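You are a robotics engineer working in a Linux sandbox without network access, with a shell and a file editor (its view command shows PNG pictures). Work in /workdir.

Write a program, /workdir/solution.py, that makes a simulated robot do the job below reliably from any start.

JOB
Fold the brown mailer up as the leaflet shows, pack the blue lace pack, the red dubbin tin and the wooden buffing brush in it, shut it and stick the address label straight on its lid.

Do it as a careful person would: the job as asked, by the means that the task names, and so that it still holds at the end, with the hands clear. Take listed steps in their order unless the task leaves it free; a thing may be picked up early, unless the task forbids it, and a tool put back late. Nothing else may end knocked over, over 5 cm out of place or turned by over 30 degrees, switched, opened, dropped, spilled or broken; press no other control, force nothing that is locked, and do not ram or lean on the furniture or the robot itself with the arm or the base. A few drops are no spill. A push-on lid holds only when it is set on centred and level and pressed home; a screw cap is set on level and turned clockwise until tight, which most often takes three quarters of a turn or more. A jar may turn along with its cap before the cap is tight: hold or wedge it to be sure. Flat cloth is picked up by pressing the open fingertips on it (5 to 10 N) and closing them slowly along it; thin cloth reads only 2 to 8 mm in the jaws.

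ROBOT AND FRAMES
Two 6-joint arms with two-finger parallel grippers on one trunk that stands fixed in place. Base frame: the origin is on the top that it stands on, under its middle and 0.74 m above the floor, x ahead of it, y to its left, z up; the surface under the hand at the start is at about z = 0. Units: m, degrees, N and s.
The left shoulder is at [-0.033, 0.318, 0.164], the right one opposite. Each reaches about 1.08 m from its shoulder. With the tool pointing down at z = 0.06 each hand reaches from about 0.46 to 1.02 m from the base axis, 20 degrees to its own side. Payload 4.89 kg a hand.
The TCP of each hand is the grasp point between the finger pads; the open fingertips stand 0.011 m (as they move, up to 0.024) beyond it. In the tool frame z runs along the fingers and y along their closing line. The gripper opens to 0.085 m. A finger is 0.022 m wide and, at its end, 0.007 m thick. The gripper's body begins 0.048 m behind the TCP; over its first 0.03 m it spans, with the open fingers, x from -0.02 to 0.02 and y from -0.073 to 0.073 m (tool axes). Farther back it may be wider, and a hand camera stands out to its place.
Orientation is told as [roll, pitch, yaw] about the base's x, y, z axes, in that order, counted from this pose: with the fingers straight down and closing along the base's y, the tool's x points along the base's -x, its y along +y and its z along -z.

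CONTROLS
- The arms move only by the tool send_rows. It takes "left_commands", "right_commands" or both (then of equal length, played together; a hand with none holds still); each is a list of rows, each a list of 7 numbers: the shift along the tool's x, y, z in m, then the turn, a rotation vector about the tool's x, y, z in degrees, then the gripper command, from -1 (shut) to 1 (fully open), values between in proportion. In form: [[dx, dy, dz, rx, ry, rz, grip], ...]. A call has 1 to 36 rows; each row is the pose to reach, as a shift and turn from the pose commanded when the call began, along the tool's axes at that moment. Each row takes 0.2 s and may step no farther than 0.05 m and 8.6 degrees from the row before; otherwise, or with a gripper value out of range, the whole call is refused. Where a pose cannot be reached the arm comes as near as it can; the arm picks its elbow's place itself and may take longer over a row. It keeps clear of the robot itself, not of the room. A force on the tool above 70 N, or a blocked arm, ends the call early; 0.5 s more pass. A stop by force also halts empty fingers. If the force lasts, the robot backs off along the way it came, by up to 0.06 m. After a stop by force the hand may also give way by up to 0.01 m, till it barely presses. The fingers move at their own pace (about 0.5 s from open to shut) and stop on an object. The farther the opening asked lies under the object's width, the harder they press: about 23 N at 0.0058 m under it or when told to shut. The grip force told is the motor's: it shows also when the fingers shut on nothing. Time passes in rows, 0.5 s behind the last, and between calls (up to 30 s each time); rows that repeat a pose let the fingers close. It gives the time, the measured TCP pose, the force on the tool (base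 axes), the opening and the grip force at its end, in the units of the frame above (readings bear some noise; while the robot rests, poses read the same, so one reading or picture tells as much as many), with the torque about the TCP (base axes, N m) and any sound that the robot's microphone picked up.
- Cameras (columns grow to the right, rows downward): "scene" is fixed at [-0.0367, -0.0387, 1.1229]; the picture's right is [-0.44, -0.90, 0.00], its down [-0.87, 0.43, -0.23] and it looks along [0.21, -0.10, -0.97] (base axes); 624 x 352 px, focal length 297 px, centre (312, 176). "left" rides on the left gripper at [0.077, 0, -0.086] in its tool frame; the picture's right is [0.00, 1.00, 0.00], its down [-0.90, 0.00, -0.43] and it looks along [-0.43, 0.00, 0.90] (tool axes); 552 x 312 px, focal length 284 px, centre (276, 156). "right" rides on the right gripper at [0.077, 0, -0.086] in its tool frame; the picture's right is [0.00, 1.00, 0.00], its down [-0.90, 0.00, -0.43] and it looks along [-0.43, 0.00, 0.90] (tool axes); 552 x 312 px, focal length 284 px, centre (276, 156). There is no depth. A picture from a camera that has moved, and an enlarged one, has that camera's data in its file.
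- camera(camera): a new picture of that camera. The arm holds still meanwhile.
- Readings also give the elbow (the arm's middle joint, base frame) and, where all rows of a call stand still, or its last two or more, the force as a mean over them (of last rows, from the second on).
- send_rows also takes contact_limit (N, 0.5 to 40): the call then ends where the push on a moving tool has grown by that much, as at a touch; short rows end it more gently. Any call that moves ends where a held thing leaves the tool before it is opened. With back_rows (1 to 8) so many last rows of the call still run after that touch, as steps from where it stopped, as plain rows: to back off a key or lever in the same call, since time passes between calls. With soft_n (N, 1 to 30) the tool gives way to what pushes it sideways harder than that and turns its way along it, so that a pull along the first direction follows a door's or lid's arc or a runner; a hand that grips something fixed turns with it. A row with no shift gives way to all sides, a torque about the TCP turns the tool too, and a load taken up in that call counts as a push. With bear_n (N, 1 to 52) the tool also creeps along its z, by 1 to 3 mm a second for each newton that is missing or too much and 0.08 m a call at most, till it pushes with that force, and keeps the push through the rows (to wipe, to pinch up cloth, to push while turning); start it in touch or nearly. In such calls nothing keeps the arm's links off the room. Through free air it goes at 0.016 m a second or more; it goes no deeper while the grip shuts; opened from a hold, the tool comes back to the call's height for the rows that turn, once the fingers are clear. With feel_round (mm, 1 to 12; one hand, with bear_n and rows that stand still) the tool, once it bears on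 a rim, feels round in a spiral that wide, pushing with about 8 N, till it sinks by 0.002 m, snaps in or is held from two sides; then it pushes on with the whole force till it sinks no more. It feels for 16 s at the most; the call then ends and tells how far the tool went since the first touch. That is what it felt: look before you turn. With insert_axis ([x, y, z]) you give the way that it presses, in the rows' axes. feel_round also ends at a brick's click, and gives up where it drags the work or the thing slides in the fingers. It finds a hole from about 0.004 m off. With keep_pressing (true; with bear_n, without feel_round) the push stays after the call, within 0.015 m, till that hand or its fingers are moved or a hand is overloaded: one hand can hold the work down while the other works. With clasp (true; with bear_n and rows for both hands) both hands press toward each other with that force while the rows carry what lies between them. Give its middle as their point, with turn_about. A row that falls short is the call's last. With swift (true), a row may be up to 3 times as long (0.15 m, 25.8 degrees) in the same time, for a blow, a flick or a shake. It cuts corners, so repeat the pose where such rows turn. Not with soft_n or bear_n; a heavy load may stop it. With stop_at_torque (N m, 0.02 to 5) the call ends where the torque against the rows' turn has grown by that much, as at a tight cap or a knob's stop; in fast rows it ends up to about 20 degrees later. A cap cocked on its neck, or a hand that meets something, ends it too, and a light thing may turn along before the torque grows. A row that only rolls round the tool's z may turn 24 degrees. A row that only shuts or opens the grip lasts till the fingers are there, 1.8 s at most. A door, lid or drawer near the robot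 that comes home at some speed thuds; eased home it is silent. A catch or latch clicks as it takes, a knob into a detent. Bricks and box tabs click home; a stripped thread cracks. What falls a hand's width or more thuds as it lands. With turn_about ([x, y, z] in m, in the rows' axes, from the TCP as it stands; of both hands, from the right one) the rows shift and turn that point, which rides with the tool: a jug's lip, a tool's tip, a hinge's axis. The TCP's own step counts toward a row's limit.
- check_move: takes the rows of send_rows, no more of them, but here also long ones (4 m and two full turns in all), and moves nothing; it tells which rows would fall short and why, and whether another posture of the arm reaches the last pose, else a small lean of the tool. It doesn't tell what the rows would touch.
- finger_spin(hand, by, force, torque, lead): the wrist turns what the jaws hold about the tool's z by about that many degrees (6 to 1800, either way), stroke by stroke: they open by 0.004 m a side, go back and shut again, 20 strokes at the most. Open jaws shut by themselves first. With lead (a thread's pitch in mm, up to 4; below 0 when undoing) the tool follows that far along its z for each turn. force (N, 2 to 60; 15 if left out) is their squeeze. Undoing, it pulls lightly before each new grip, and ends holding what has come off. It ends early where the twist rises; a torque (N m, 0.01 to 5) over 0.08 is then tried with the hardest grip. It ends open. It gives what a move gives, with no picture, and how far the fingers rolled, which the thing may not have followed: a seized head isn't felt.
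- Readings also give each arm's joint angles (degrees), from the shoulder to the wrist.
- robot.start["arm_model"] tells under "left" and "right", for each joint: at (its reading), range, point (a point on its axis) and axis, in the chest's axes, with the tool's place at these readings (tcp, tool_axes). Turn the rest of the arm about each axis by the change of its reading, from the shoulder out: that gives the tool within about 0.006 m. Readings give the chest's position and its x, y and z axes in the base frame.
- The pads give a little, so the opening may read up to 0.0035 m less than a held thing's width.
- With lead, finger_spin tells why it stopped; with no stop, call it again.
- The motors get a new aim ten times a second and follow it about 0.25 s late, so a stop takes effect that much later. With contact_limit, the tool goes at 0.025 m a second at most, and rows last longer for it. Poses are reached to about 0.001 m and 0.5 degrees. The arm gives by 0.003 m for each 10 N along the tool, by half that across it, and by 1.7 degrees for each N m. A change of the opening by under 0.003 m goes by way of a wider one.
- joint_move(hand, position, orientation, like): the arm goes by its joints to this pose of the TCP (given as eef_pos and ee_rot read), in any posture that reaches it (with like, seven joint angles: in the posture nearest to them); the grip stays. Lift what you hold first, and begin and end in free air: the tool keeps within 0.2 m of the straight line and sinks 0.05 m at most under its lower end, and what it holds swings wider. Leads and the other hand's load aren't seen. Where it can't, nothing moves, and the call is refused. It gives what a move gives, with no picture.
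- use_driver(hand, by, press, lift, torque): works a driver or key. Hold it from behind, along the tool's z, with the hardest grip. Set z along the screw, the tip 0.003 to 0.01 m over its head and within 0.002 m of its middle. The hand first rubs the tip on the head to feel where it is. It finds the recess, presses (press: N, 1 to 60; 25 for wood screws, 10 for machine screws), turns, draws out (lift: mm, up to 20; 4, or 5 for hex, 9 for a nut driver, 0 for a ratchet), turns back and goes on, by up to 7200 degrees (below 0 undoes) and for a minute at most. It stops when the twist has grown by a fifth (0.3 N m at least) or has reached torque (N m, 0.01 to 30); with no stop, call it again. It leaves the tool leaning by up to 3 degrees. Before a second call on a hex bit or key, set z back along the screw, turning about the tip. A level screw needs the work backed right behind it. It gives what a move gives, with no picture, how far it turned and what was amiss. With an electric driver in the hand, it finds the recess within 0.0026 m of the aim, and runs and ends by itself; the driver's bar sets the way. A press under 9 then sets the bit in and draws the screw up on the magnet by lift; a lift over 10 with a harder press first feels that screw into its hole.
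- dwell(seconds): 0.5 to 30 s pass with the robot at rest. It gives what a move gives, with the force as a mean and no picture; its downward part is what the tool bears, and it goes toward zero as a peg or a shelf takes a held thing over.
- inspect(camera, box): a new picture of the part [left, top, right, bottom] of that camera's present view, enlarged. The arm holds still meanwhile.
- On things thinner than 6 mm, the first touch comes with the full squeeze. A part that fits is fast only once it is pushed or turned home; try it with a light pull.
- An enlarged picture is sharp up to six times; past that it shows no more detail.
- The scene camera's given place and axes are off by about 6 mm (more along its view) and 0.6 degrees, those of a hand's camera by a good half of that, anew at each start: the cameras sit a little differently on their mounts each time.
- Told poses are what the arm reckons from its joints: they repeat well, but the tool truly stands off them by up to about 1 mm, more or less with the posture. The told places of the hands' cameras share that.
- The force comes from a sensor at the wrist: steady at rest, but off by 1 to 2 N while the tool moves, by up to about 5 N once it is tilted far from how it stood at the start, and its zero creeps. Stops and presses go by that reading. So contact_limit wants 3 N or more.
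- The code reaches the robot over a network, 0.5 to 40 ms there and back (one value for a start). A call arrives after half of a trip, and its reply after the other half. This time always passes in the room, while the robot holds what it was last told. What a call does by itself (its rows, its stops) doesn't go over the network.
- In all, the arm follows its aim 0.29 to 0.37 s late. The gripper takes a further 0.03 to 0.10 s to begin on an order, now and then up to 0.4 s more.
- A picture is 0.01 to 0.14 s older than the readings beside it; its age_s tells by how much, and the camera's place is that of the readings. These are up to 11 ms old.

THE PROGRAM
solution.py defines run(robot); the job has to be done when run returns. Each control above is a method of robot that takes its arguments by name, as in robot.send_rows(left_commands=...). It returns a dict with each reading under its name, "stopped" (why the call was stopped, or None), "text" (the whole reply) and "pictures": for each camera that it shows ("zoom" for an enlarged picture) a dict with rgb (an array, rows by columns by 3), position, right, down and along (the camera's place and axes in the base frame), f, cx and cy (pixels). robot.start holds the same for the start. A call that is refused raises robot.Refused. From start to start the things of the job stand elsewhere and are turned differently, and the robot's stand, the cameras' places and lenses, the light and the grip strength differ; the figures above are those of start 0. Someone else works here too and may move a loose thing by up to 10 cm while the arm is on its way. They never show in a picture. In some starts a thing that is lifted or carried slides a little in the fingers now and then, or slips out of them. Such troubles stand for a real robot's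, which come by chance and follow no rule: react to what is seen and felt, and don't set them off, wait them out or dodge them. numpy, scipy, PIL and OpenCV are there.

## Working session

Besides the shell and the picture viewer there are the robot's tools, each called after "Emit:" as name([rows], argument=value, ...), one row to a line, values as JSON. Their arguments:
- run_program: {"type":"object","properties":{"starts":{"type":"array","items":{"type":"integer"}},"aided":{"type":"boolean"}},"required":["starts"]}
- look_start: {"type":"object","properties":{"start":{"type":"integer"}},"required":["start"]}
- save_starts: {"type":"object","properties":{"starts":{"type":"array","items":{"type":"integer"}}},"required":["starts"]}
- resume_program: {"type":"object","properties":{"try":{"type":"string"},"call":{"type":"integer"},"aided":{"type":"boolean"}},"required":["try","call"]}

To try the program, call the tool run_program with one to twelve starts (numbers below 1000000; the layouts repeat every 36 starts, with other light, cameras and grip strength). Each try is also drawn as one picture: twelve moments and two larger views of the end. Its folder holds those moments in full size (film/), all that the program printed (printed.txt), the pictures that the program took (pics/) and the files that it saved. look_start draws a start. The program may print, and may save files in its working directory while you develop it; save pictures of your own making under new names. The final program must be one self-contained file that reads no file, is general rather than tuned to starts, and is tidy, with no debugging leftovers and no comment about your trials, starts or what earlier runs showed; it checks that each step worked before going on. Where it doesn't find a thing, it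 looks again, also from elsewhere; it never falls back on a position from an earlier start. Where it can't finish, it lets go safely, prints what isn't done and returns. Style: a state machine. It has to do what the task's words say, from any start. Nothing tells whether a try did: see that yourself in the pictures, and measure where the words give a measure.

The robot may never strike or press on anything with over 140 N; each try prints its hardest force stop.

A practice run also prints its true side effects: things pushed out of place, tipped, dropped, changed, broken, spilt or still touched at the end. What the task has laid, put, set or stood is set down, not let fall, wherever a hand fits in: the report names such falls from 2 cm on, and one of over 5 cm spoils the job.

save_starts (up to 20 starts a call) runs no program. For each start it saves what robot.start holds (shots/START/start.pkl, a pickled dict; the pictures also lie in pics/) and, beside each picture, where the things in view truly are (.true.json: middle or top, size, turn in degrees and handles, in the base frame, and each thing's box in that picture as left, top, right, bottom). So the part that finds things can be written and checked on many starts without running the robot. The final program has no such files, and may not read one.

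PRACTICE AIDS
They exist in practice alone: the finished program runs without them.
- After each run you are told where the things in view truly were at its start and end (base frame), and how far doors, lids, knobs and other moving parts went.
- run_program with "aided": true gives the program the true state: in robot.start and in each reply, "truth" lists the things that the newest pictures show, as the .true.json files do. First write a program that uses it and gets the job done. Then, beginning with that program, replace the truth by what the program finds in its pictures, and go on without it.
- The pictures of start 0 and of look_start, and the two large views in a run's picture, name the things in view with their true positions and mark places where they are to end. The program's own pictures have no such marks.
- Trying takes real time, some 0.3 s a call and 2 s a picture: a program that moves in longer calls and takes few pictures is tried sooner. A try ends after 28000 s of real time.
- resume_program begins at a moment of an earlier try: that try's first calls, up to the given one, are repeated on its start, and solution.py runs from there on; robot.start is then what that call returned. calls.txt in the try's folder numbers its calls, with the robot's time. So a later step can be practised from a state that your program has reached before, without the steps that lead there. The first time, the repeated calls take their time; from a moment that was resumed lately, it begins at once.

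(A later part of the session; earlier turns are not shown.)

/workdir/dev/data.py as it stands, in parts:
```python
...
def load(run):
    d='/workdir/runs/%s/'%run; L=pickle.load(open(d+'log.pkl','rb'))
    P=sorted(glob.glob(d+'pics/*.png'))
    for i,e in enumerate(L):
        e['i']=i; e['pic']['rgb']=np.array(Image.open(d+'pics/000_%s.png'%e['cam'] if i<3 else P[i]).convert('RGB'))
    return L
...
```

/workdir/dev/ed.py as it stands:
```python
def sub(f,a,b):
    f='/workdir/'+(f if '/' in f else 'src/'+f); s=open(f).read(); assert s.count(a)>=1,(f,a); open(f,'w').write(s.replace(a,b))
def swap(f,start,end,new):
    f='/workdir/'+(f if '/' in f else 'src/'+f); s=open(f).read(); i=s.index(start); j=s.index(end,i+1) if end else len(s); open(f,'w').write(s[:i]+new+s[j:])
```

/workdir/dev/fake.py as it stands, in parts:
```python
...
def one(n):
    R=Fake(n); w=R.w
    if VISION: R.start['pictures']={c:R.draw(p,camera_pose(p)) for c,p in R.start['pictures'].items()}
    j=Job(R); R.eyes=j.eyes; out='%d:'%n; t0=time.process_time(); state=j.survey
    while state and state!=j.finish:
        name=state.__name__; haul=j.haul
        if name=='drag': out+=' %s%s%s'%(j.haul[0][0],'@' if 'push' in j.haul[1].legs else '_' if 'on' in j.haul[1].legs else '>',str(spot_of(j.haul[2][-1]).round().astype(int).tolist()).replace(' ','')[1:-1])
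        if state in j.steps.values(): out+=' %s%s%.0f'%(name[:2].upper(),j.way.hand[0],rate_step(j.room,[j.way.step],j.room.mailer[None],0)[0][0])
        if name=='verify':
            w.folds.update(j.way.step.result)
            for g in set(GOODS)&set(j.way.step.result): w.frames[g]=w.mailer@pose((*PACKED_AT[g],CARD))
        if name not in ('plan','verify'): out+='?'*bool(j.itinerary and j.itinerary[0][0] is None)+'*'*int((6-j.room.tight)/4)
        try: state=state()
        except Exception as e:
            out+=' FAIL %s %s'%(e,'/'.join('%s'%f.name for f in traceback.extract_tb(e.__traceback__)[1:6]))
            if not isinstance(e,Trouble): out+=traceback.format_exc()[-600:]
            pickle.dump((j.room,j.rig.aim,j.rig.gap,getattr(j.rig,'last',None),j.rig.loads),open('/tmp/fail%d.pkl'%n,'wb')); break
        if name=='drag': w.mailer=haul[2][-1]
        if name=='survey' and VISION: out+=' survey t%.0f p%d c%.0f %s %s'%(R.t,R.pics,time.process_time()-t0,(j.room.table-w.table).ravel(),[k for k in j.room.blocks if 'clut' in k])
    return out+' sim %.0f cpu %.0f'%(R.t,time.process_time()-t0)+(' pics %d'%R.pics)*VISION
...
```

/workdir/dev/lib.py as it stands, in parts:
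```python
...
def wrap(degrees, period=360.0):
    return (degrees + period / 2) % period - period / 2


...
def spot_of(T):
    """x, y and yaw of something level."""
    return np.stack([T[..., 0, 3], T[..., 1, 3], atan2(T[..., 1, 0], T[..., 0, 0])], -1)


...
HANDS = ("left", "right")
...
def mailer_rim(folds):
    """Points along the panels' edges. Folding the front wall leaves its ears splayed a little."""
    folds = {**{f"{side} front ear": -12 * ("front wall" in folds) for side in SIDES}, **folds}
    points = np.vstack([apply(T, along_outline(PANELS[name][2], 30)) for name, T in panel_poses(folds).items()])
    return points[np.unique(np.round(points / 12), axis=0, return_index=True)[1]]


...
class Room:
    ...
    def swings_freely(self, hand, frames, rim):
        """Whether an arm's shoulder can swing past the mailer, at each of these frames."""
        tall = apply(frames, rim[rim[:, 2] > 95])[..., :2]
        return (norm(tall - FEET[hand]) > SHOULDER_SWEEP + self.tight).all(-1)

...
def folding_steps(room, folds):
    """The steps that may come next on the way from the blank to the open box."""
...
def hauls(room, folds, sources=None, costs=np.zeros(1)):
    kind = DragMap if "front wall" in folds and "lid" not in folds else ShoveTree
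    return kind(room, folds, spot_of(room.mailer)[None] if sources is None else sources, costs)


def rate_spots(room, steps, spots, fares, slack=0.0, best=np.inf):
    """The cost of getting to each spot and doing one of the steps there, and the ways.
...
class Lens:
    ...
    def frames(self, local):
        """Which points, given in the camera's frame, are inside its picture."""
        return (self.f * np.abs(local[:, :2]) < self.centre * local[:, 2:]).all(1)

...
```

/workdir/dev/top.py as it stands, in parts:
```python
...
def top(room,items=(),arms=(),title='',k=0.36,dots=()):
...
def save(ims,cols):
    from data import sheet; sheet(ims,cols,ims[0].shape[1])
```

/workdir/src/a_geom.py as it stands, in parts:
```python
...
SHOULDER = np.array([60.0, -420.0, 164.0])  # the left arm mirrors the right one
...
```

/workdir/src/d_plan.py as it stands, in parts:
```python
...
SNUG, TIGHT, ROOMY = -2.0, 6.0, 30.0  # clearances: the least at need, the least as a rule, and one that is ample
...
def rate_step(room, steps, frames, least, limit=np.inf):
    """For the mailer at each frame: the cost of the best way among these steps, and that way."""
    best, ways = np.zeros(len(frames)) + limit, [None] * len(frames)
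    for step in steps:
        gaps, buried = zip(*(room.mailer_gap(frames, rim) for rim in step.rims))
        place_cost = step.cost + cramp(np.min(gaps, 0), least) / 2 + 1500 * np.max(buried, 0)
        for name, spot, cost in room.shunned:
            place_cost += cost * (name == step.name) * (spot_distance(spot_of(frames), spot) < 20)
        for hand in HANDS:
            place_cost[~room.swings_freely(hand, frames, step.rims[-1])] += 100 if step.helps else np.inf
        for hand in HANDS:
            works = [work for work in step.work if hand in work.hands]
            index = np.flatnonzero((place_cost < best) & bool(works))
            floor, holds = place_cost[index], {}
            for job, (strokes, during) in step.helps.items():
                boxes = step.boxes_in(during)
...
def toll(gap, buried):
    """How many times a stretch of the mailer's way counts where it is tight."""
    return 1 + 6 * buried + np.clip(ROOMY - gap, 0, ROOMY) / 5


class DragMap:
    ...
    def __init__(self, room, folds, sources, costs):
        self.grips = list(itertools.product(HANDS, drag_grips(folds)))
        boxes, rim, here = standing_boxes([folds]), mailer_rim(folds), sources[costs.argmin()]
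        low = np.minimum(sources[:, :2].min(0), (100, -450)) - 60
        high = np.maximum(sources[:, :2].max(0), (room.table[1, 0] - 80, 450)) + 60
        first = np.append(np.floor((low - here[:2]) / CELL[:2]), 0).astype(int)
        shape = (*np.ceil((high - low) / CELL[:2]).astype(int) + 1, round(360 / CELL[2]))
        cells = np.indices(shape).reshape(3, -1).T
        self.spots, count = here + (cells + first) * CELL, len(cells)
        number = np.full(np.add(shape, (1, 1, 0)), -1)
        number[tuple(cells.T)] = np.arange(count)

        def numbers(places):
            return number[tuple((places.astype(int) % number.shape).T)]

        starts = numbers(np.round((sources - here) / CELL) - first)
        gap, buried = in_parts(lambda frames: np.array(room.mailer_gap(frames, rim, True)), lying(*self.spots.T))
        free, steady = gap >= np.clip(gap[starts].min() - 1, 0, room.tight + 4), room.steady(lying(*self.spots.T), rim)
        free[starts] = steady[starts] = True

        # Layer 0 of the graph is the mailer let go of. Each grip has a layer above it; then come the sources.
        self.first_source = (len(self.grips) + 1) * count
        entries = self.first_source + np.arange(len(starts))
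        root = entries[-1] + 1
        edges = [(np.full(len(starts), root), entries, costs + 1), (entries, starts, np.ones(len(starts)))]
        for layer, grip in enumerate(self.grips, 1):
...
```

```bash
cd /workdir/dev; cat top.py | head -40; sed -n '/^def behind_lid/,/^def leaning/p' ../src/c_strokes.py
```

```text
"""top(room, [(spot, folds)], arms) -> image"""
from lib import *
def top(room,items=(),arms=(),title='',k=0.36,dots=()):
    im=np.full((int(1200*k),int(1700*k),3),255,np.uint8); px=lambda P:np.int32(np.stack([850-np.asarray(P)[...,1],760-np.asarray(P)[...,0]],-1)*k)
    cv2.rectangle(im,*map(tuple,px(room.table).tolist()),(225,225,225),-1)
    for s in (1,-1): cv2.circle(im,px((60,420*s)).tolist(),int(75*k),(120,120,120),-1); cv2.circle(im,px((60,420*s)).tolist(),int(225*k),(180,180,180))
    for b in MAST[:2]+list(room.blocks.values()): cv2.polylines(im,[cv2.convexHull(px(b.corners()))],True,(0,0,0))
    for spot,folds,c in items:
        for n,T in panel_poses(folds).items(): cv2.polylines(im,[px(apply(lying(*spot)@T,PANELS[n][2]))],True,c)
    for b,c in arms:
        for p,r in zip(b,ARM_RADII): cv2.circle(im,px(p).tolist(),int(r*k),c)
    for p in dots: cv2.circle(im,px(p).tolist(),1,(255,0,0))
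    cv2.putText(im,title,(4,16),0,.55,(0,0,0)); return im
def save(ims,cols):
    from data import sheet; sheet(ims,cols,ims[0].shape[1])
def behind_lid(toward, x, angle, radius):
    """The shut fingers, leaning toward a heading, with their flank against the outer side of
    the back wall or of what is in line with it."""
    late = min(angle / 60, 1)
    lean = max(40 - angle / 3 + (1 - late) * (10 - toward / 9), 15)
    toward += late * (max(toward, 60) - toward)
    corner = under_panel((x + late * (40 - x), 58.9, 1.5), Y, angle, radius, 1.5)
    return key(corner + 11 * (cos(lean) * heading(toward) - sin(lean) * Z), toward + 180, lean, toward)


LID_EDGE = ((90, 50, 246), (45, 70, 243), (0, 72, 226))  # heading, x and radius of a finger under it


def flap_holds():
    return [presses(x, y, 0, lean=lean, gap=60)[0].on_side(s) for s in (1, -1)
            for x, y, lean in ((222, 0, 0), (200, 0, 25), (150, -10, 45))]


def lid_lifting_steps(folds):
    """A finger gets under the tuck flap, where that overhangs the table or while the other hand tips the blank.
    It swings the lid and the back wall up with a side flap held down, or less far with the floor held."""
    def strokes(low, top, rest):
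        for toward, x, radius in LID_EDGE:
            under, gap = behind_lid(toward, x, low, radius)
            come = [shifted(under, d * heading(toward) + h * Z) for d, h in ((32, 48 - 4.5 * low), (30, 0), (0, 0))]
            yield from Stroke(
                voids=[(x, 59 + radius, 0), come[1][:3, 3]] * (low < 0),
                come=[(T, gap) for T in come],
                rest=[behind_lid(toward, x, 5, radius)],
                lift=[behind_lid(toward, x, a, min(radius, 246 - a / 6)) for a in (*range(15, top, 15), top)],
                leave=[behind_lid(toward, x, a, 247 - a / 7) for a in np.linspace(top - 20, rest - 16, 4)]
                + [behind_lid(toward, x, rest - 14, 300)],
            ).either_way()

    floor_holds = [presses(x, -15, 270, above=100, lean=12, toward=270)[0] for x in (-40, 40)]
    steps = []
    for (holds, top, rest, cost), s in itertools.product(((flap_holds(), 120, 56, 0), (floor_holds, 100, 40, 120)), (1, -1)):
        changes = {moment: {"back wall": a} for moment, a in
                   ((("lift", 0), 15), (("lift", 3), 60), (("lift", -1), top - 10), (END, rest))}
        tips = front_pinches([(-45, 0), (45, 0), (-45 * s, -20 * s)], 11 * s, [(-150 * s, 205, 0), (-200 * s, 0, 0)])
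        for low, helps in ((4, dict(hold=(holds, ("rest", "lift", "leave")), tip=(tips, ("come", "rest")))),
                           (-10, dict(hold=(holds, None)))):
            steps.append(Step("lift lid", folds, [way.on_side(s) for way in strokes(low, top, rest)], changes, cost, **helps))
    return steps


def back_wall_steps(folds, raised):
    """With a side flap held down, the back wall is swung from where it is `raised` to well past upright."""
    work, low = [], max(raised - 18, 6)
    for toward, x, radius in LID_EDGE:
        def at(*places):
            return [behind_lid(toward, x, *place) for place in places]

        work += Stroke(
            come=at((low, 300), (low, radius)),
            fold=at(*[(a, min(radius, 232)) for a in (24, 42, 60, 78, 95) if a > low + 6],
                    (112, 225), (124, 195), (132, 140), (136, 66), (146, 64), (154, 62)),
            leave=at((134, 68), (128, 140), (120, 200), (108, 235), (90, 245), (74, 250), (72, 295)),
        ).either_way()
    changes = {moment: {"back wall": a} for moment, a in ((("fold", -6), 110), (("fold", -1), 140), (END, 81))}
    return [Step("back wall", folds, [way.on_side(s) for way in work for s in (1, -1)], changes, hold=(flap_holds(), None))]


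def leaning(x, y, z, toward=0):
```

```bash
cd /workdir/dev; cat > /tmp/t5.py <<'E'
import pickle,time
from top import *
room=pickle.load(open('/tmp/fail30.pkl','rb'))[0]; room.tight=-2
print(room.folds,room.table,room.walls)
t=time.time(); reach=hauls(room,room.folds); ok=np.isfinite(reach.cost); print(ok.sum(),time.time()-t); print(reach.spots[ok][:12].round().tolist())
f1={'front wall':80}
r2=hauls(room,f1); ok2=np.isfinite(r2.cost); print(ok2.sum())
rim=mailer_rim(room.folds); print([room.swings_freely(h,room.mailer[None],rim) for h in HANDS])
save([top(room,[(spot_of(room.mailer),room.folds,(200,0,0))],dots=reach.spots[ok],k=0.42),top(room,[(spot_of(room.mailer),f1,(200,0,0))],dots=r2.spots[ok2],k=0.42)],2)
E
OMP_NUM_THREADS=1 python - < /tmp/t5.py
```

```text
{'front wall': 80, 'back wall': 56} [[-140. -875.]
 [ 670. 1125.]] [[-1000.  -900.]
 [  695.  1150.]]
18 1.684061050415039
[[-60.0, -324.0, 41.0], [-60.0, -304.0, 41.0], [-60.0, -284.0, 41.0], [-60.0, -264.0, 41.0], [-40.0, -304.0, 41.0], [-40.0, -304.0, 53.0], [-40.0, -284.0, 41.0], [-40.0, -284.0, 53.0], [-40.0, -284.0, 65.0], [-40.0, -264.0, 53.0], [-40.0, -264.0, 65.0], [-40.0, -244.0, 53.0]]
4709
[array([ True]), array([ True])]
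```

View /workdir/pics/m.png

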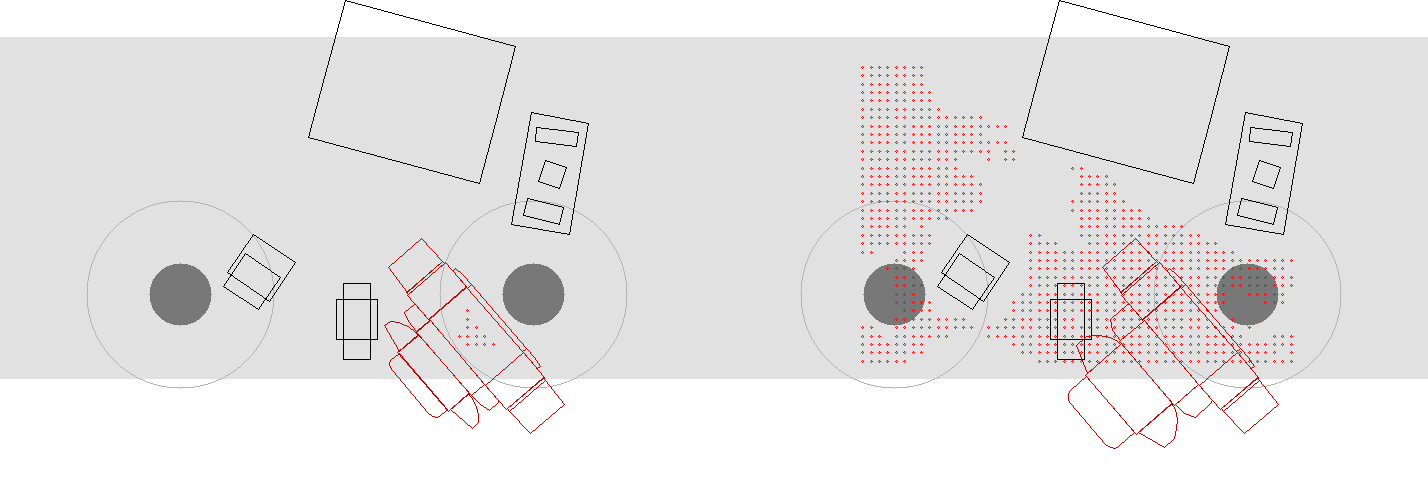

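```bash
cd /workdir/dev; cat > /tmp/t6.py <<'E'
import pickle,time
from top import *
room=pickle.load(open('/tmp/fail30.pkl','rb'))[0]; room.tight=-2; room.folds={'front wall':80}; room.angles={}
folds=dict(room.folds); src=(); ims=[]
for k in range(6):
    t=time.time(); steps=folding_steps(room,folds)
    groups=[list(g) for _,g in itertools.groupby(steps,lambda s:s.result)]
    reach=hauls(room,folds,*src); ok=np.isfinite(reach.cost); pick=None
    for g in groups:
        c=rate_spots(room,g,reach.spots,reach.cost,np.inf)[0]; rows=np.flatnonzero(np.isfinite(c))
        far=rows[reach.spots[rows,0]>150]
        print(g[0].name,g[0].result,'reach',ok.sum(),'ok',len(rows),len(far),[(*reach.spots[r].round().astype(int).tolist(),int(c[r]-reach.cost[r])) for r in far[np.argsort(c[far]-reach.cost[far])][:4]],'%.0fs'%(time.time()-t))
        if len(rows) and pick is None: pick=g,rows,c
    if k==0:
        S=reach.spots[ok]; S=S[(S[:,1]>50)&(S[:,0]>200)]; print(np.unique(wrap(S[:,2],360).round(),return_counts=True))
    if not pick: break
    g,rows,c=pick; folds={**folds,**g[0].result}; src=(reach.spots[rows],c[rows])
E
OMP_NUM_THREADS=1 timeout 280 python - < /tmp/t6.py
```

```text
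lift lid {'back wall': 56} reach 4709 ok 135 133 [(380, 436, 329, 63), (400, 476, 317, 79), (360, 396, 341, 93), (340, 456, 329, 102)] 7s
lift lid {'back wall': 40} reach 4709 ok 255 253 [(380, 396, 317, 297), (380, 416, 317, 297), (380, 436, 317, 297), (400, 416, 341, 297)] 11s
(array([-175., -163., -151., -139., -127., -115., -103.,  -91.,  -79.,  -67.,  -55.,  -43.,  -31.,  -19.,   -7.,    5.,   17.,   29.,   41.,   53.,   65.,   77.,   89.,  101.,  113.,  125.,  137.,
        149.,  161.,  173.]), array([ 24,  30,  24,  19,  12,  16,  37,  63,  91,  77,  70,  77, 108,  83,  71,  63,  55,  44,  65,  79,  89,  95,  93,  72,  40,  20,  11,  11,  12,  25]))
back wall {'back wall': 81} reach 5122 ok 478 477 [(340, 536, 317, 50), (380, 496, 305, 62), (360, 556, 305, 62), (380, 516, 305, 62)] 11s
ears {'right front ear': 90, 'right back ear': 90} reach 6620 ok 73 73 [(400, 416, 449, 245), (420, 416, 449, 245), (400, 396, 449, 245), (420, 396, 449, 245)] 4s
ears {'left front ear': 90, 'left back ear': 90} reach 6620 ok 150 150 [(460, 396, 629, 245), (460, 416, 629, 245), (460, 436, 653, 245), (440, 456, 653, 245)] 7s
side {'right front ear': 90, 'right back ear': 90, 'right outer wall': 90, 'right wall top': 90, 'right inner wall': 90} reach 5512 ok 7 7 [(340, 276, 629, 320), (320, 256, 629, 340), (320, 236, 629, 359), (340, 296, 629, 374)] 5s
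ears {'left front ear': 90, 'left back ear': 90} reach 5512 ok 150 150 [(460, 396, 629, 245), (460, 416, 629, 245), (460, 436, 653, 245), (440, 456, 653, 245)] 7s
ears {'left front ear': 90, 'left back ear': 90} reach 7099 ok 155 155 [(420, 316, 629, 245), (460, 396, 629, 245), (460, 416, 629, 245), (520, 416, 653, 245)] 4s
side {'left front ear': 90, 'left back ear': 90, 'left outer wall': 90, 'left wall top': 90, 'left inner wall': 90} reach 8268 ok 1336 1303 [(540, 436, 641, 254), (480, 416, 677, 254), (540, 416, 641, 254), (480, 416, 653, 254)] 6s
```

```bash
cat > /tmp/e5.py <<'E'
from ed import *
sub('d_plan.py','''        for name, spot, cost in room.shunned:
''','''        if step.name == "lift lid":  # with its lid up, the mailer hardly gets out from behind the robot's feet
            place_cost += 1500 * (frames[:, 0, 3] < SHOULDER[0])
        for name, spot, cost in room.shunned:
''')
E
cd /workdir/dev; python - < /tmp/e5.py; ./build.sh dev/t_rec.py; grep -n "^SHOULDER" ../src/a_geom.py; OMP_NUM_THREADS=1 timeout 400 python fake.py 30 25 2>&1 | cut -c1-900
```

```text
131:SHOULDER = np.array([60.0, -420.0, 164.0])  # the left arm mirrors the right one
30: l_0,-184,-67* FRr473* l>-40,-264,41* l_-40,-284,41* LIr2098* FAIL there is no room for the hands plan sim 113 cpu 102
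25: l_134,-321,-31 l@124,-338,-31 l@87,-328,-1 l@83,-175,59 r_127,-146,58 FRl137 r>307,-166,94 LIr238 r>307,-86,82 BAr129 r>407,254,82 EAl245 r>307,94,94 l>427,354,-86 EAl245 SIl254 r>387,374,-86 SIr254 r>407,334,-62 PIr206 PIr56 PIr0 WIl0 r>327,74,-98 WIr0 l>407,74,-146 SHl0 PEl240 SMl0 sim 663 cpu 150
```

```bash
cat > /tmp/e6.py <<'E'
from ed import *
sub('d_plan.py','free, steady = gap >= np.clip(gap[starts].min() - 1, 0, room.tight + 4), room','free, steady = gap >= 0, room')
sub('d_plan.py','return 1 + 6 * buried + np.clip(ROOMY - gap, 0, ROOMY) / 5','return 6 * buried + np.interp(gap, (0, 10, ROOMY), (25, 5, 1))')
E
cd /workdir/dev; python - < /tmp/e6.py; ./build.sh dev/t_rec.py; OMP_NUM_THREADS=1 timeout 400 python fake.py 30 26 2>&1 | cut -c1-900
```

```text
30: l_0,-184,-67* FRr473* l>-40,-264,41* l>0,-164,53* l>-40,-264,41* l>0,-164,53* l>-40,-264,41* l>0,-164,53* l>-40,-264,41* l>0,-164,53* l>-40,-264,41* l>0,-164,53* l>-40,-264,41* l>0,-164,53* l>-40,-264,41* l>0,-164,53* l>-40,-264,41* l>0,-164,53* l>-40,-264,41* FAIL the mailer does not come to where there is room drag sim 184 cpu 149
26: FAIL there is no room for the hands plan sim 0 cpu 56
```

```bash
cat > /tmp/e7.py <<'E'
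from ed import *
sub('d_plan.py','''        low = np.minimum(sources[:, :2].min(0), (100, -450)) - 60
''','''        low = np.minimum(sources[:, :2].min(0), (100, -450)) - 60
        low[0] = low[0] if sources[:, 0].min() > 100 else min(low[0], room.table[0, 0] + 20)
''')
sub('dev/fake.py',"        if name=='drag': w.mailer","        if name=='plan' and '-i' in sys.argv and j.itinerary is not getattr(j,'it',None) and len(j.itinerary)>len(getattr(j,'it',[])): out+=str([None if a is None else a.round().astype(int).tolist() for _,a in j.itinerary]).replace(' ','')\n        j.it=j.itinerary\n        if name=='drag': w.mailer")
E
cd /workdir/dev; python - < /tmp/e7.py; ./build.sh dev/t_rec.py; OMP_NUM_THREADS=1 timeout 400 python fake.py -i 30 28 2>&1 | cut -c1-1100
```

```text
30:[[-14,-162,-47],[207,105,195],[287,105,219],[447,405,279],[447,405,279],[427,245,447],[387,365,627]] l_0,-184,-67* FRr473* r>60,16,137* l>-40,136,137* l>-40,336,29* r>40,356,5* r_120,396,5* r>280,236,-79* LIl356* r>280,116,-139* BAr71* l>440,396,-79* EAl245* SIl254** l>440,256,89* EAl432* l>380,356,-91* SIr271**[[380,276,-67],[380,276,-67],[380,276,-67]] r>380,276,-67 PIl208 PIr0 PIr0[[380,276,-67],[300,76,53],[300,76,413],[300,76,413],[300,76,413]] WIl81 r>300,96,53 WIl28 SHl0 PEl173 SMl0 sim 665 cpu 176
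28:[[264,-175,120],[344,-155,456],[304,-55,804],[404,165,1152],[404,285,1344],[404,285,1704],[404,285,1704]] FRl261 r>344,-175,96 LIr150 r>284,-55,84 BAr82 r>384,165,72 EAl245 r>404,285,-96 EAl245 SIl254 SIr254[[404,285,-72],[404,285,-72],[404,285,-72]] r>404,285,-72 PIr232 PIr0 PIr96[[404,285,-72],[364,-15,264],[364,-15,264],[364,-15,264],[364,-15,264]] WIl0 r>364,5,-96 WIr0 SHl40 l@362,-15,-96 PEl253 SMl0 sim 591 cpu 128
```

Emit:
run_program(starts=[210,204,207,208,194,195,196,197,200,209,211,212], aided=true)

```text
start 210: the program ran to its end; ended at 283 s after 118 calls; force stops 0; side effects: none; picture: runs/088_start210/film.png
truly, at the start (base frame, m): brown mailer middle [0.014, -0.224, 0.002], turned -70.0 degrees; blue lace pack middle [0.257, -0.444, 0.018], turned -104.0 degrees; brown mailer inside top [0.017, -0.222, 0.003], turned -70.0 degrees; red dubbin tin middle [0.345, -0.465, 0.018], turned -108.0 degrees; wooden buffing brush middle [0.434, -0.476, 0.019], turned -97.0 degrees; address label middle [0.09, 0.25, 0.075], turned -124.0 degrees; mailer leaflet middle [0.509, -0.123, 0.133], turned -105.0 degrees; brown mailer right lid wing middle [0.236, -0.273, 0.002], turned to 0.0 degrees (shut 90.0, open 0.0); goods board middle [0.346, -0.46, 0.005], turned -100.0 degrees; brown mailer tuck flap middle [0.283, -0.128, 0.002], turned to -0.0 degrees (shut 90.0, open 0.0); brown mailer lid middle [0.196, -0.159, 0.002], turned to -0.0 degrees (shut 90.0, open 0.0); brown mailer right back ear middle [0.147, -0.311, 0.002], turned to 0.0 degrees (shut 90.0, open 0.0); brown mailer back wall middle [0.106, -0.191, 0.002], turned to -0.0 degrees (shut 90.0, open 0.0); brown mailer left lid wing middle [0.155, -0.045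, 0.002], turned to 0.0 degrees (shut 90.0, open 0.0)
truly, at the end (base frame, m): brown mailer middle [0.037, -0.179, 0.002], turned 99.0 degrees; blue lace pack middle [0.257, -0.444, 0.018], turned -104.0 degrees; brown mailer inside top [0.033, -0.179, 0.003], turned 99.0 degrees; red dubbin tin middle [0.345, -0.465, 0.018], turned -108.0 degrees; wooden buffing brush middle [0.434, -0.476, 0.019], turned -97.0 degrees; address label middle [0.09, 0.25, 0.075], turned -124.0 degrees; brown mailer tuck flap middle [-0.181, -0.214, 0.161], turned to 1.4 degrees (shut 90.0, open 0.0); brown mailer lid middle [-0.117, -0.203, 0.095], turned to 0.6 degrees (shut 90.0, open 0.0); brown mailer right lid wing middle [-0.135, -0.084, 0.095], turned to 0.4 degrees (shut 90.0, open 0.0); brown mailer left lid wing middle [-0.097, -0.322, 0.095], turned to 0.1 degrees (shut 90.0, open 0.0); brown mailer back wall middle [-0.049, -0.192, 0.028], turned to 44.0 degrees (shut 90.0, open 0.0); brown mailer right back ear middle [-0.068, -0.067, 0.027], turned to 0.4 degrees (shut 90.0, open 0.0); brown mailer front wall middle [0.096, -0.169, 0.04], turned to 88.2 degrees (shut 90.0, open 0.0); brown mailer left back ear middle [-0.028, -0.317, 0.027], turned to -1.4 degrees (shut 90.0, open 0.0); brown mailer right front ear middle [0.088, -0.045, 0.038], turned to -26.8 degrees (shut 90.0, open 0.0); brown mailer right outer wall middle [0.014, -0.038, 0.002], turned to 0.0 degrees (shut 90.0, open 0.0)
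truly, parts that move: brown mailer right lid wing turns from 90 (shut) to 0 (open) degrees: 0 at the start, 0 to 0.4 on the way, 0.4 at the end; brown mailer tuck flap turns from 90 (shut) to 0 (open) degrees: -0 at the start, -0 to 3.8 on the way, 1.4 at the end; brown mailer lid turns from 90 (shut) to 0 (open) degrees: -0 at the start, -0.3 to 10.1 on the way, 0.6 at the end; brown mailer right back ear turns from 90 (shut) to 0 (open) degrees: 0 at the start, 0 to 0.4 on the way, 0.4 at the end; brown mailer back wall turns from 90 (shut) to 0 (open) degrees: -0 at the start, -0 to 92.6 on the way, 44 at the end; brown mailer left lid wing turns from 90 (shut) to 0 (open) degrees: 0 at the start, 0 to 0.1 on the way, 0.1 at the end; brown mailer left inner wall turns from 90 (shut) to 0 (open) degrees: 0 at the start, 0 to 0 on the way, 0 at the end; brown mailer left wall top turns from 90 (shut) to 0 (open) degrees: 0 at the start, 0 to 0 on the way, -0 at the end
plan: there is no room for the hands
plan: there is no room for the hands
plan: there is no room for the hands
plan: there is no room for the hands
plan: there is no room for the hands
plan: there is no room for the hands
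plan: there is no room for the hands
plan: there is no room for the hands
Not done: fold up the left side; fold up the right side; pack the lace pack; pack the dubbin tin; pack the buffing brush; shut the mailer; stick the label on; press the label down
t283 calls 118 pics 50 cpu 255

start 204: the program ran to its end; ended at 935 s after 521 calls; force stops 0; side effects: none; picture: runs/088_start204/film.png
truly, at the start (base frame, m): brown mailer middle [0.303, -0.341, 0.002], turned 96.0 degrees; blue lace pack middle [0.099, -0.828, 0.018], turned 4.0 degrees; brown mailer inside top [0.299, -0.341, 0.003], turned 96.0 degrees; red dubbin tin middle [0.091, -0.738, 0.018], turned 0.0 degrees; wooden buffing brush middle [0.073, -0.65, 0.019], turned 11.0 degrees; goods board middle [0.086, -0.739, 0.005], turned 8.0 degrees; brown mailer left inner wall middle [0.325, -0.565, 0.002], turned to 0.0 degrees (shut 90.0, open 0.0); mailer leaflet middle [0.581, -0.268, 0.133], turned -87.0 degrees; brown mailer left wall top middle [0.321, -0.524, 0.002], turned to 0.0 degrees (shut 90.0, open 0.0); brown mailer left outer wall middle [0.317, -0.482, 0.002], turned to -0.0 degrees (shut 90.0, open 0.0); brown mailer left back ear middle [0.22, -0.476, 0.002], turned to 0.0 degrees (shut 90.0, open 0.0); brown mailer left front ear middle [0.411, -0.457, 0.002], turned to -0.0 degrees (shut 90.0, open 0.0)
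truly, at the end (base frame, m): address label middle [0.405, 0.143, 0.078], turned 44.0 degrees; brown mailer lid middle [0.395, 0.127, 0.076], turned to 91.3 degrees (shut 90.0, open 0.0); brown mailer right wall top middle [0.469, 0.194, 0.079], turned to 87.9 degrees (shut 90.0, open 0.0); brown mailer left wall top middle [0.321, 0.059, 0.079], turned to 88.7 degrees (shut 90.0, open 0.0); brown mailer back wall middle [0.356, 0.17, 0.04], turned to 91.0 degrees (shut 90.0, open 0.0); brown mailer right lid wing middle [0.462, 0.19, 0.047], turned to 89.3 degrees (shut 90.0, open 0.0); brown mailer tuck flap middle [0.433, 0.085, 0.039], turned to 88.4 degrees (shut 90.0, open 0.0); brown mailer front wall middle [0.435, 0.083, 0.04], turned to 89.3 degrees (shut 90.0, open 0.0); brown mailer right inner wall middle [0.466, 0.192, 0.041], turned to 91.5 degrees (shut 90.0, open 0.0); brown mailer right outer wall middle [0.471, 0.196, 0.04], turned to 89.7 degrees (shut 90.0, open 0.0); brown mailer left lid wing middle [0.326, 0.066, 0.047], turned to 89.3 degrees (shut 90.0, open 0.0); brown mailer left inner wall middle [0.324, 0.061, 0.041], turned to 90.8 degrees (shut 90.0, open 0.0); brown mailer left outer wall middle [0.319, 0.057, 0.04], turned to 89.7 degrees (shut 90.0, open 0.0); label feeder middle [0.144, 0.094, 0.038], turned -100.0 degrees; mailer leaflet middle [0.581, -0.268, 0.133], turned -87.0 degrees
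truly, parts that move: brown mailer left inner wall turns from 90 (shut) to 0 (open) degrees: 0 at the start, 0 to 110.1 on the way, 90.8 at the end; brown mailer left wall top turns from 90 (shut) to 0 (open) degrees: 0 at the start, 0 to 92.3 on the way, 88.7 at the end; brown mailer left outer wall turns from 90 (shut) to 0 (open) degrees: -0 at the start, -0 to 90.3 on the way, 89.7 at the end; brown mailer left back ear turns from 90 (shut) to 0 (open) degrees: 0 at the start, -38.3 to 90 on the way, 89.5 at the end; brown mailer left front ear turns from 90 (shut) to 0 (open) degrees: -0 at the start, -27.9 to 90 on the way, 89.5 at the end; brown mailer right inner wall turns from 90 (shut) to 0 (open) degrees: 0 at the start, 0 to 109.1 on the way, 91.5 at the end; brown mailer right outer wall turns from 90 (shut) to 0 (open) degrees: -0 at the start, -0 to 90.3 on the way, 89.7 at the end; brown mailer front wall turns from 90 (shut) to 0 (open) degrees: 0 at the start, 0 to 147.2 on the way, 89.3 at the end
pick: the dubbin tin is not between the fingers
verify: the step 'pack' did not work
The parcel is packed, shut and labelled.
t935 calls 521 pics 193 cpu 203

start 207: the program ran to its end; ended at 1220 s after 626 calls; force stops 0; side effects: none; picture: runs/088_start207/film.png
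truly, at the start (base frame, m): brown mailer middle [0.266, -0.34, 0.002], turned 131.0 degrees; blue lace pack middle [0.336, -0.682, 0.018], turned 90.0 degrees; brown mailer inside top [0.263, -0.342, 0.003], turned 131.0 degrees; red dubbin tin middle [0.246, -0.683, 0.018], turned 86.0 degrees; wooden buffing brush middle [0.156, -0.695, 0.019], turned 97.0 degrees; address label middle [0.074, 0.103, 0.075], turned -86.0 degrees; brown mailer right front ear middle [0.256, -0.181, 0.002], turned to -0.0 degrees (shut 90.0, open 0.0); brown mailer front wall middle [0.339, -0.276, 0.002], turned to 0.0 degrees (shut 90.0, open 0.0); mailer leaflet middle [0.593, -0.295, 0.133], turned -95.0 degrees; goods board middle [0.246, -0.688, 0.005], turned 94.0 degrees; label feeder middle [0.111, 0.106, 0.038], turned -86.0 degrees; brown mailer right inner wall middle [0.118, -0.17, 0.002], turned to 0.0 degrees (shut 90.0, open 0.0); brown mailer left front ear middle [0.422, -0.372, 0.002], turned to -0.0 degrees (shut 90.0, open 0.0)
truly, at the end (base frame, m): address label middle [0.565, 0.249, 0.094], turned -130.0 degrees; brown mailer right wall top middle [0.51, 0.187, 0.078], turned to 93.0 degrees (shut 90.0, open 0.0); brown mailer right lid wing middle [0.512, 0.195, 0.063], turned to 89.2 degrees (shut 90.0, open 0.0); brown mailer right inner wall middle [0.512, 0.19, 0.04], turned to 86.4 degrees (shut 90.0, open 0.0); brown mailer back wall middle [0.619, 0.227, 0.04], turned to 90.3 degrees (shut 90.0, open 0.0); brown mailer lid middle [0.575, 0.262, 0.092], turned to 76.4 degrees (shut 90.0, open 0.0); brown mailer right outer wall middle [0.508, 0.184, 0.04], turned to 89.7 degrees (shut 90.0, open 0.0); label feeder middle [0.111, 0.106,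 0.038], turned -87.0 degrees; mailer leaflet middle [0.593, -0.295, 0.133], turned -95.0 degrees
truly, parts that move: brown mailer right front ear turns from 90 (shut) to 0 (open) degrees: -0 at the start, -33.5 to 90 on the way, 89.5 at the end; brown mailer front wall turns from 90 (shut) to 0 (open) degrees: 0 at the start, 0 to 148.6 on the way, 85 at the end; brown mailer right inner wall turns from 90 (shut) to 0 (open) degrees: 0 at the start, 0 to 110.4 on the way, 86.4 at the end; brown mailer left front ear turns from 90 (shut) to 0 (open) degrees: -0 at the start, -33.5 to 90 on the way, 89.5 at the end; brown mailer right back ear turns from 90 (shut) to 0 (open) degrees: 0 at the start, -28.3 to 90 on the way, 89.5 at the end; brown mailer left outer wall turns from 90 (shut) to 0 (open) degrees: -0 at the start, -0 to 90.3 on the way, 89.7 at the end; brown mailer back wall turns from 90 (shut) to 0 (open) degrees: -0 at the start, -0 to 148.3 on the way, 90.3 at the end; brown mailer left wall top turns from 90 (shut) to 0 (open) degrees: 0 at the start, -0.9 to 86 on the way, 83.9 at the end
shut: the mailer has moved
verify: the step 'label' did not work
peel: the feeder has moved
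peel: the feeder has moved
peel: the feeder has moved
peel: the feeder has moved
peel: the feeder has moved
peel: the feeder has moved
peel: the feeder has moved
Not done: stick the label on; press the label down
t1220 calls 626 pics 244 cpu 353

start 208: the program ran to its end; ended at 853 s after 483 calls; force stops 0; side effects: none; picture: runs/088_start208/film.png
truly, at the start (base frame, m): brown mailer middle [0.264, -0.175, 0.002], turned 120.0 degrees; blue lace pack middle [0.12, -0.674, 0.018], turned -79.0 degrees; brown mailer inside top [0.261, -0.177, 0.003], turned 120.0 degrees; red dubbin tin middle [0.208, -0.655, 0.018], turned -83.0 degrees; wooden buffing brush middle [0.294, -0.627, 0.019], turned -72.0 degrees; address label middle [0.105, 0.16, 0.075], turned -76.0 degrees; mailer leaflet middle [0.561, -0.169, 0.133], turned -89.0 degrees; goods board middle [0.207, -0.651, 0.005], turned -75.0 degrees; brown mailer front wall middle [0.348, -0.126, 0.002], turned to 0.0 degrees (shut 90.0, open 0.0); brown mailer right front ear middle [0.284, -0.018, 0.002], turned to -0.0 degrees (shut 90.0, open 0.0); brown mailer left front ear middle [0.411, -0.236, 0.002], turned to -0.0 degrees (shut 90.0, open 0.0); brown mailer right outer wall middle [0.193, -0.053, 0.002], turned to -0.0 degrees (shut 90.0, open 0.0); brown mailer left outer wall middle [0.336, -0.298, 0.002], turned to -0.0 degrees (shut 90.0, open 0.0); brown mailer right wall top middle [0.172, -0.017, 0.002], turned to 0.0 degrees (shut 90.0, open 0.0); brown mailer left wall top middle [0.357, -0.334, 0.002], turned to 0.0 degrees (shut 90.0, open 0.0); brown mailer right inner wall middle [0.151, 0.019, 0.002], turned to 0.0 degrees (shut 90.0, open 0.0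)
truly, at the end (base frame, m): address label middle [0.394, 0.115, 0.078], turned -157.0 degrees; brown mailer lid middle [0.405, 0.124, 0.076], turned to 91.8 degrees (shut 90.0, open 0.0); brown mailer right wall top middle [0.312, 0.086, 0.079], turned to 83.6 degrees (shut 90.0, open 0.0); brown mailer left wall top middle [0.497, 0.163, 0.079], turned to 90.6 degrees (shut 90.0, open 0.0); brown mailer back wall middle [0.427, 0.07, 0.04], turned to 90.5 degrees (shut 90.0, open 0.0); brown mailer right lid wing middle [0.321, 0.087, 0.047], turned to 90.5 degrees (shut 90.0, open 0.0); brown mailer tuck flap middle [0.383, 0.176, 0.039], turned to 87.7 degrees (shut 90.0, open 0.0); brown mailer front wall middle [0.38, 0.182, 0.04], turned to 84.2 degrees (shut 90.0, open 0.0); brown mailer right inner wall middle [0.316, 0.087, 0.041], turned to 95.8 degrees (shut 90.0, open 0.0); brown mailer right outer wall middle [0.309, 0.084, 0.04], turned to 89.7 degrees (shut 90.0, open 0.0); brown mailer right front ear middle [0.298, 0.119, 0.041], turned to 89.5 degrees (shut 90.0, open 0.0); brown mailer left lid wing middle [0.491, 0.158, 0.047], turned to 89.6 degrees (shut 90.0, open 0.0); brown mailer left inner wall middle [0.494, 0.162, 0.041], turned to 88.9 degrees (shut 90.0, open 0.0); brown mailer left outer wall middle [0.5, 0.164, 0.04], turned to 89.6 degrees (shut 90.0, open 0.0); brown mailer left front ear middle [0.483, 0.197, 0.041], turned to 89.5 degrees (shut 90.0, open 0.0); label feeder middle [0.141, 0.169, 0.038], turned -76.0 degrees
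truly, parts that move: brown mailer front wall turns from 90 (shut) to 0 (open) degrees: 0 at the start, 0 to 149.4 on the way, 84.2 at the end; brown mailer right front ear turns from 90 (shut) to 0 (open) degrees: -0 at the start, -37.1 to 90 on the way, 89.5 at the end; brown mailer left front ear turns from 90 (shut) to 0 (open) degrees: -0 at the start, -37.1 to 90 on the way, 89.5 at the end; brown mailer right outer wall turns from 90 (shut) to 0 (open) degrees: -0 at the start, -0.3 to 90.3 on the way, 89.7 at the end; brown mailer left outer wall turns from 90 (shut) to 0 (open) degrees: -0 at the start, -0 to 90.3 on the way, 89.6 at the end; brown mailer right wall top turns from 90 (shut) to 0 (open) degrees: 0 at the start, -0.8 to 98.4 on the way, 83.6 at the end; brown mailer left wall top turns from 90 (shut) to 0 (open) degrees: 0 at the start, 0 to 98.5 on the way, 90.6 at the end; brown mailer right inner wall turns from 90 (shut) to 0 (open) degrees: 0 at the start, 0 to 109.7 on the way, 95.8 at the end
The parcel is packed, shut and labelled.
t852 calls 483 pics 175 cpu 164

start 194: the program ran to its end; ended at 807 s after 491 calls; force stops 0; side effects: none; picture: runs/088_start194/film.png
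truly, at the start (base frame, m): brown mailer middle [0.251, 0.335, 0.002], turned 74.0 degrees; blue lace pack middle [0.153, 0.829, 0.018], turned 160.0 degrees; brown mailer inside top [0.247, 0.336, 0.003], turned 74.0 degrees; red dubbin tin middle [0.124, 0.744, 0.018], turned 156.0 degrees; wooden buffing brush middle [0.105, 0.656, 0.019], turned 167.0 degrees; address label middle [0.175, -0.095, 0.075], turned 88.0 degrees; goods board middle [0.129, 0.743, 0.005], turned 164.0 degrees; brown mailer left front ear middle [0.309, 0.187, 0.002], turned to -0.0 degrees (shut 90.0, open 0.0); brown mailer front wall middle [0.344, 0.308, 0.002], turned to 0.0 degrees (shut 90.0, open 0.0); brown mailer left wall top middle [0.2, 0.158, 0.002], turned to 0.0 degrees (shut 90.0, open 0.0); brown mailer left outer wall middle [0.212, 0.199, 0.002], turned to -0.0 degrees (shut 90.0, open 0.0); brown mailer left inner wall middle [0.189, 0.119, 0.002], turned to 0.0 degrees (shut 90.0, open 0.0); brown mailer right inner wall middle [0.313, 0.552, 0.002], turned to 0.0 degrees (shut 90.0, open 0.0); brown mailer right lid wing middle [0.098, 0.504, 0.002], turned to 0.0 degrees (shut 90.0, open 0.0); brown mailer right back ear middle [0.193, 0.483, 0.002], turned to 0.0 degrees (shut 90.0, open 0.0); brown mailer right wall top middle [0.301, 0.512, 0.002], turned to 0.0 degrees (shut 90.0, open 0.0)
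truly, at the end (base frame, m): blue lace pack middle [0.263, 0.057, 0.012], turned -51.0 degrees; address label middle [0.321, 0.102, 0.078], turned 41.0 degrees; brown mailer lid middle [0.313, 0.089, 0.076], turned to 91.3 degrees (shut 90.0, open 0.0); brown mailer right wall top middle [0.388, 0.155, 0.079], turned to 87.1 degrees (shut 90.0, open 0.0); brown mailer left wall top middle [0.237, 0.023, 0.079], turned to 87.7 degrees (shut 90.0, open 0.0); brown mailer right lid wing middle [0.38, 0.15, 0.047], turned to 92.5 degrees (shut 90.0, open 0.0); brown mailer back wall middle [0.274, 0.133, 0.04], turned to 91.0 degrees (shut 90.0, open 0.0); brown mailer tuck flap middle [0.35, 0.046, 0.039], turned to 88.2 degrees (shut 90.0, open 0.0); brown mailer front wall middle [0.354, 0.042, 0.04], turned to 84.0 degrees (shut 90.0, open 0.0); brown mailer right inner wall middle [0.385, 0.152, 0.041], turned to 92.3 degrees (shut 90.0, open 0.0); brown mailer right outer wall middle [0.391, 0.157, 0.04], turned to 89.7 degrees (shut 90.0, open 0.0); brown mailer right front ear middle [0.412, 0.127, 0.041], turned to 89.5 degrees (shut 90.0, open 0.0); brown mailer left lid wing middle [0.242, 0.03, 0.047], turned to 89.3 degrees (shut 90.0, open 0.0); brown mailer left inner wall middle [0.24, 0.026, 0.041], turned to 91.8 degrees (shut 90.0, open 0.0); brown mailer left outer wall middle [0.235, 0.021, 0.04], turned to 89.7 degrees (shut 90.0, open 0.0); brown mailer left front ear middle [0.261, -0.004, 0.041], turned to 89.5 degrees (shut 90.0, open 0.0)
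truly, parts that move: brown mailer left front ear turns from 90 (shut) to 0 (open) degrees: -0 at the start, -32.7 to 89.6 on the way, 89.5 at the end; brown mailer front wall turns from 90 (shut) to 0 (open) degrees: 0 at the start, 0 to 148.4 on the way, 84 at the end; brown mailer left wall top turns from 90 (shut) to 0 (open) degrees: 0 at the start, -0.1 to 97.8 on the way, 87.7 at the end; brown mailer left outer wall turns from 90 (shut) to 0 (open) degrees: -0 at the start, -0 to 90.3 on the way, 89.7 at the end; brown mailer left inner wall turns from 90 (shut) to 0 (open) degrees: 0 at the start, 0 to 109.5 on the way, 91.8 at the end; brown mailer right inner wall turns from 90 (shut) to 0 (open) degrees: 0 at the start, 0 to 107.7 on the way, 92.3 at the end; brown mailer right lid wing turns from 90 (shut) to 0 (open) degrees: 0 at the start, 0 to 155.8 on the way, 92.5 at the end; brown mailer right back ear turns from 90 (shut) to 0 (open) degrees: 0 at the start, -36.1 to 90 on the way, 89.5 at the end
verify: the step 'wing' did not work
The parcel is packed, shut and labelled.
t807 calls 491 pics 184 cpu 129

start 195: the program ran to its end; ended at 953 s after 573 calls; force stops 0; side effects: none; picture: runs/088_start195/film.png
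truly, at the start (base frame, m): brown mailer middle [0.238, 0.384, 0.002], turned 88.0 degrees; blue lace pack middle [0.176, 0.921, 0.018], turned 144.0 degrees; brown mailer inside top [0.234, 0.384, 0.003], turned 88.0 degrees; red dubbin tin middle [0.123, 0.848, 0.018], turned 140.0 degrees; wooden buffing brush middle [0.079, 0.769, 0.019], turned 151.0 degrees; address label middle [0.213, 0.009, 0.075], turned 109.0 degrees; goods board middle [0.128, 0.845, 0.005], turned 148.0 degrees; brown mailer right inner wall middle [0.247, 0.608, 0.002], turned to 0.0 degrees (shut 90.0, open 0.0); brown mailer left front ear middle [0.328, 0.253, 0.002], turned to -0.0 degrees (shut 90.0, open 0.0); brown mailer right wall top middle [0.246, 0.567, 0.002], turned to 0.0 degrees (shut 90.0, open 0.0); label feeder middle [0.178, -0.003, 0.038], turned 109.0 degrees; brown mailer left inner wall middle [0.228, 0.159, 0.002], turned to 0.0 degrees (shut 90.0, open 0.0); brown mailer left wall top middle [0.23, 0.2, 0.002], turned to 0.0 degrees (shut 90.0, open 0.0); brown mailer right back ear middle [0.147, 0.514, 0.002], turned to 0.0 degrees (shut 90.0, open 0.0); brown mailer right outer wall middle [0.244, 0.525, 0.002], turned to -0.0 degrees (shut 90.0, open 0.0); brown mailer right lid wing middle [0.05, 0.513, 0.002], turned to 0.0 degrees (shut 90.0, open 0.0)
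truly, at the end (base frame, m): address label middle [0.213, 0.009, 0.075], turned 109.0 degrees; label feeder middle [0.178, -0.004, 0.038], turned 109.0 degrees; brown mailer left wall top middle [0.3, 0.108, 0.079], turned to 87.7 degrees (shut 90.0, open 0.0); brown mailer left outer wall middle [0.299, 0.105, 0.04], turned to 90.0 degrees (shut 90.0, open 0.0); brown mailer left lid wing middle [0.302, 0.116, 0.047], turned to 90.4 degrees (shut 90.0, open 0.0); brown mailer left inner wall middle [0.302, 0.112, 0.041], turned to 91.8 degrees (shut 90.0, open 0.0); brown mailer left front ear middle [0.333, 0.092, 0.041], turned to 89.6 degrees (shut 90.0, open 0.0); brown mailer back wall middle [0.29, 0.223, 0.04], turned to 91.0 degrees (shut 90.0, open 0.0); brown mailer lid middle [0.343, 0.199, 0.076], turned to 91.3 degrees (shut 90.0, open 0.0); brown mailer tuck flap middle [0.394, 0.174, 0.039], turned to 88.2 degrees (shut 90.0, open 0.0); brown mailer front wall middle [0.4, 0.172, 0.04], turned to 84.0 degrees (shut 90.0, open 0.0); brown mailer right wall top middle [0.386, 0.289, 0.079], turned to 86.5 degrees (shut 90.0, open 0.0); brown mailer right inner wall middle [0.384, 0.286, 0.041], turned to 93.0 degrees (shut 90.0, open 0.0); mailer leaflet middle [-0.252, 0.393, 0.133], turned 104.0 degrees
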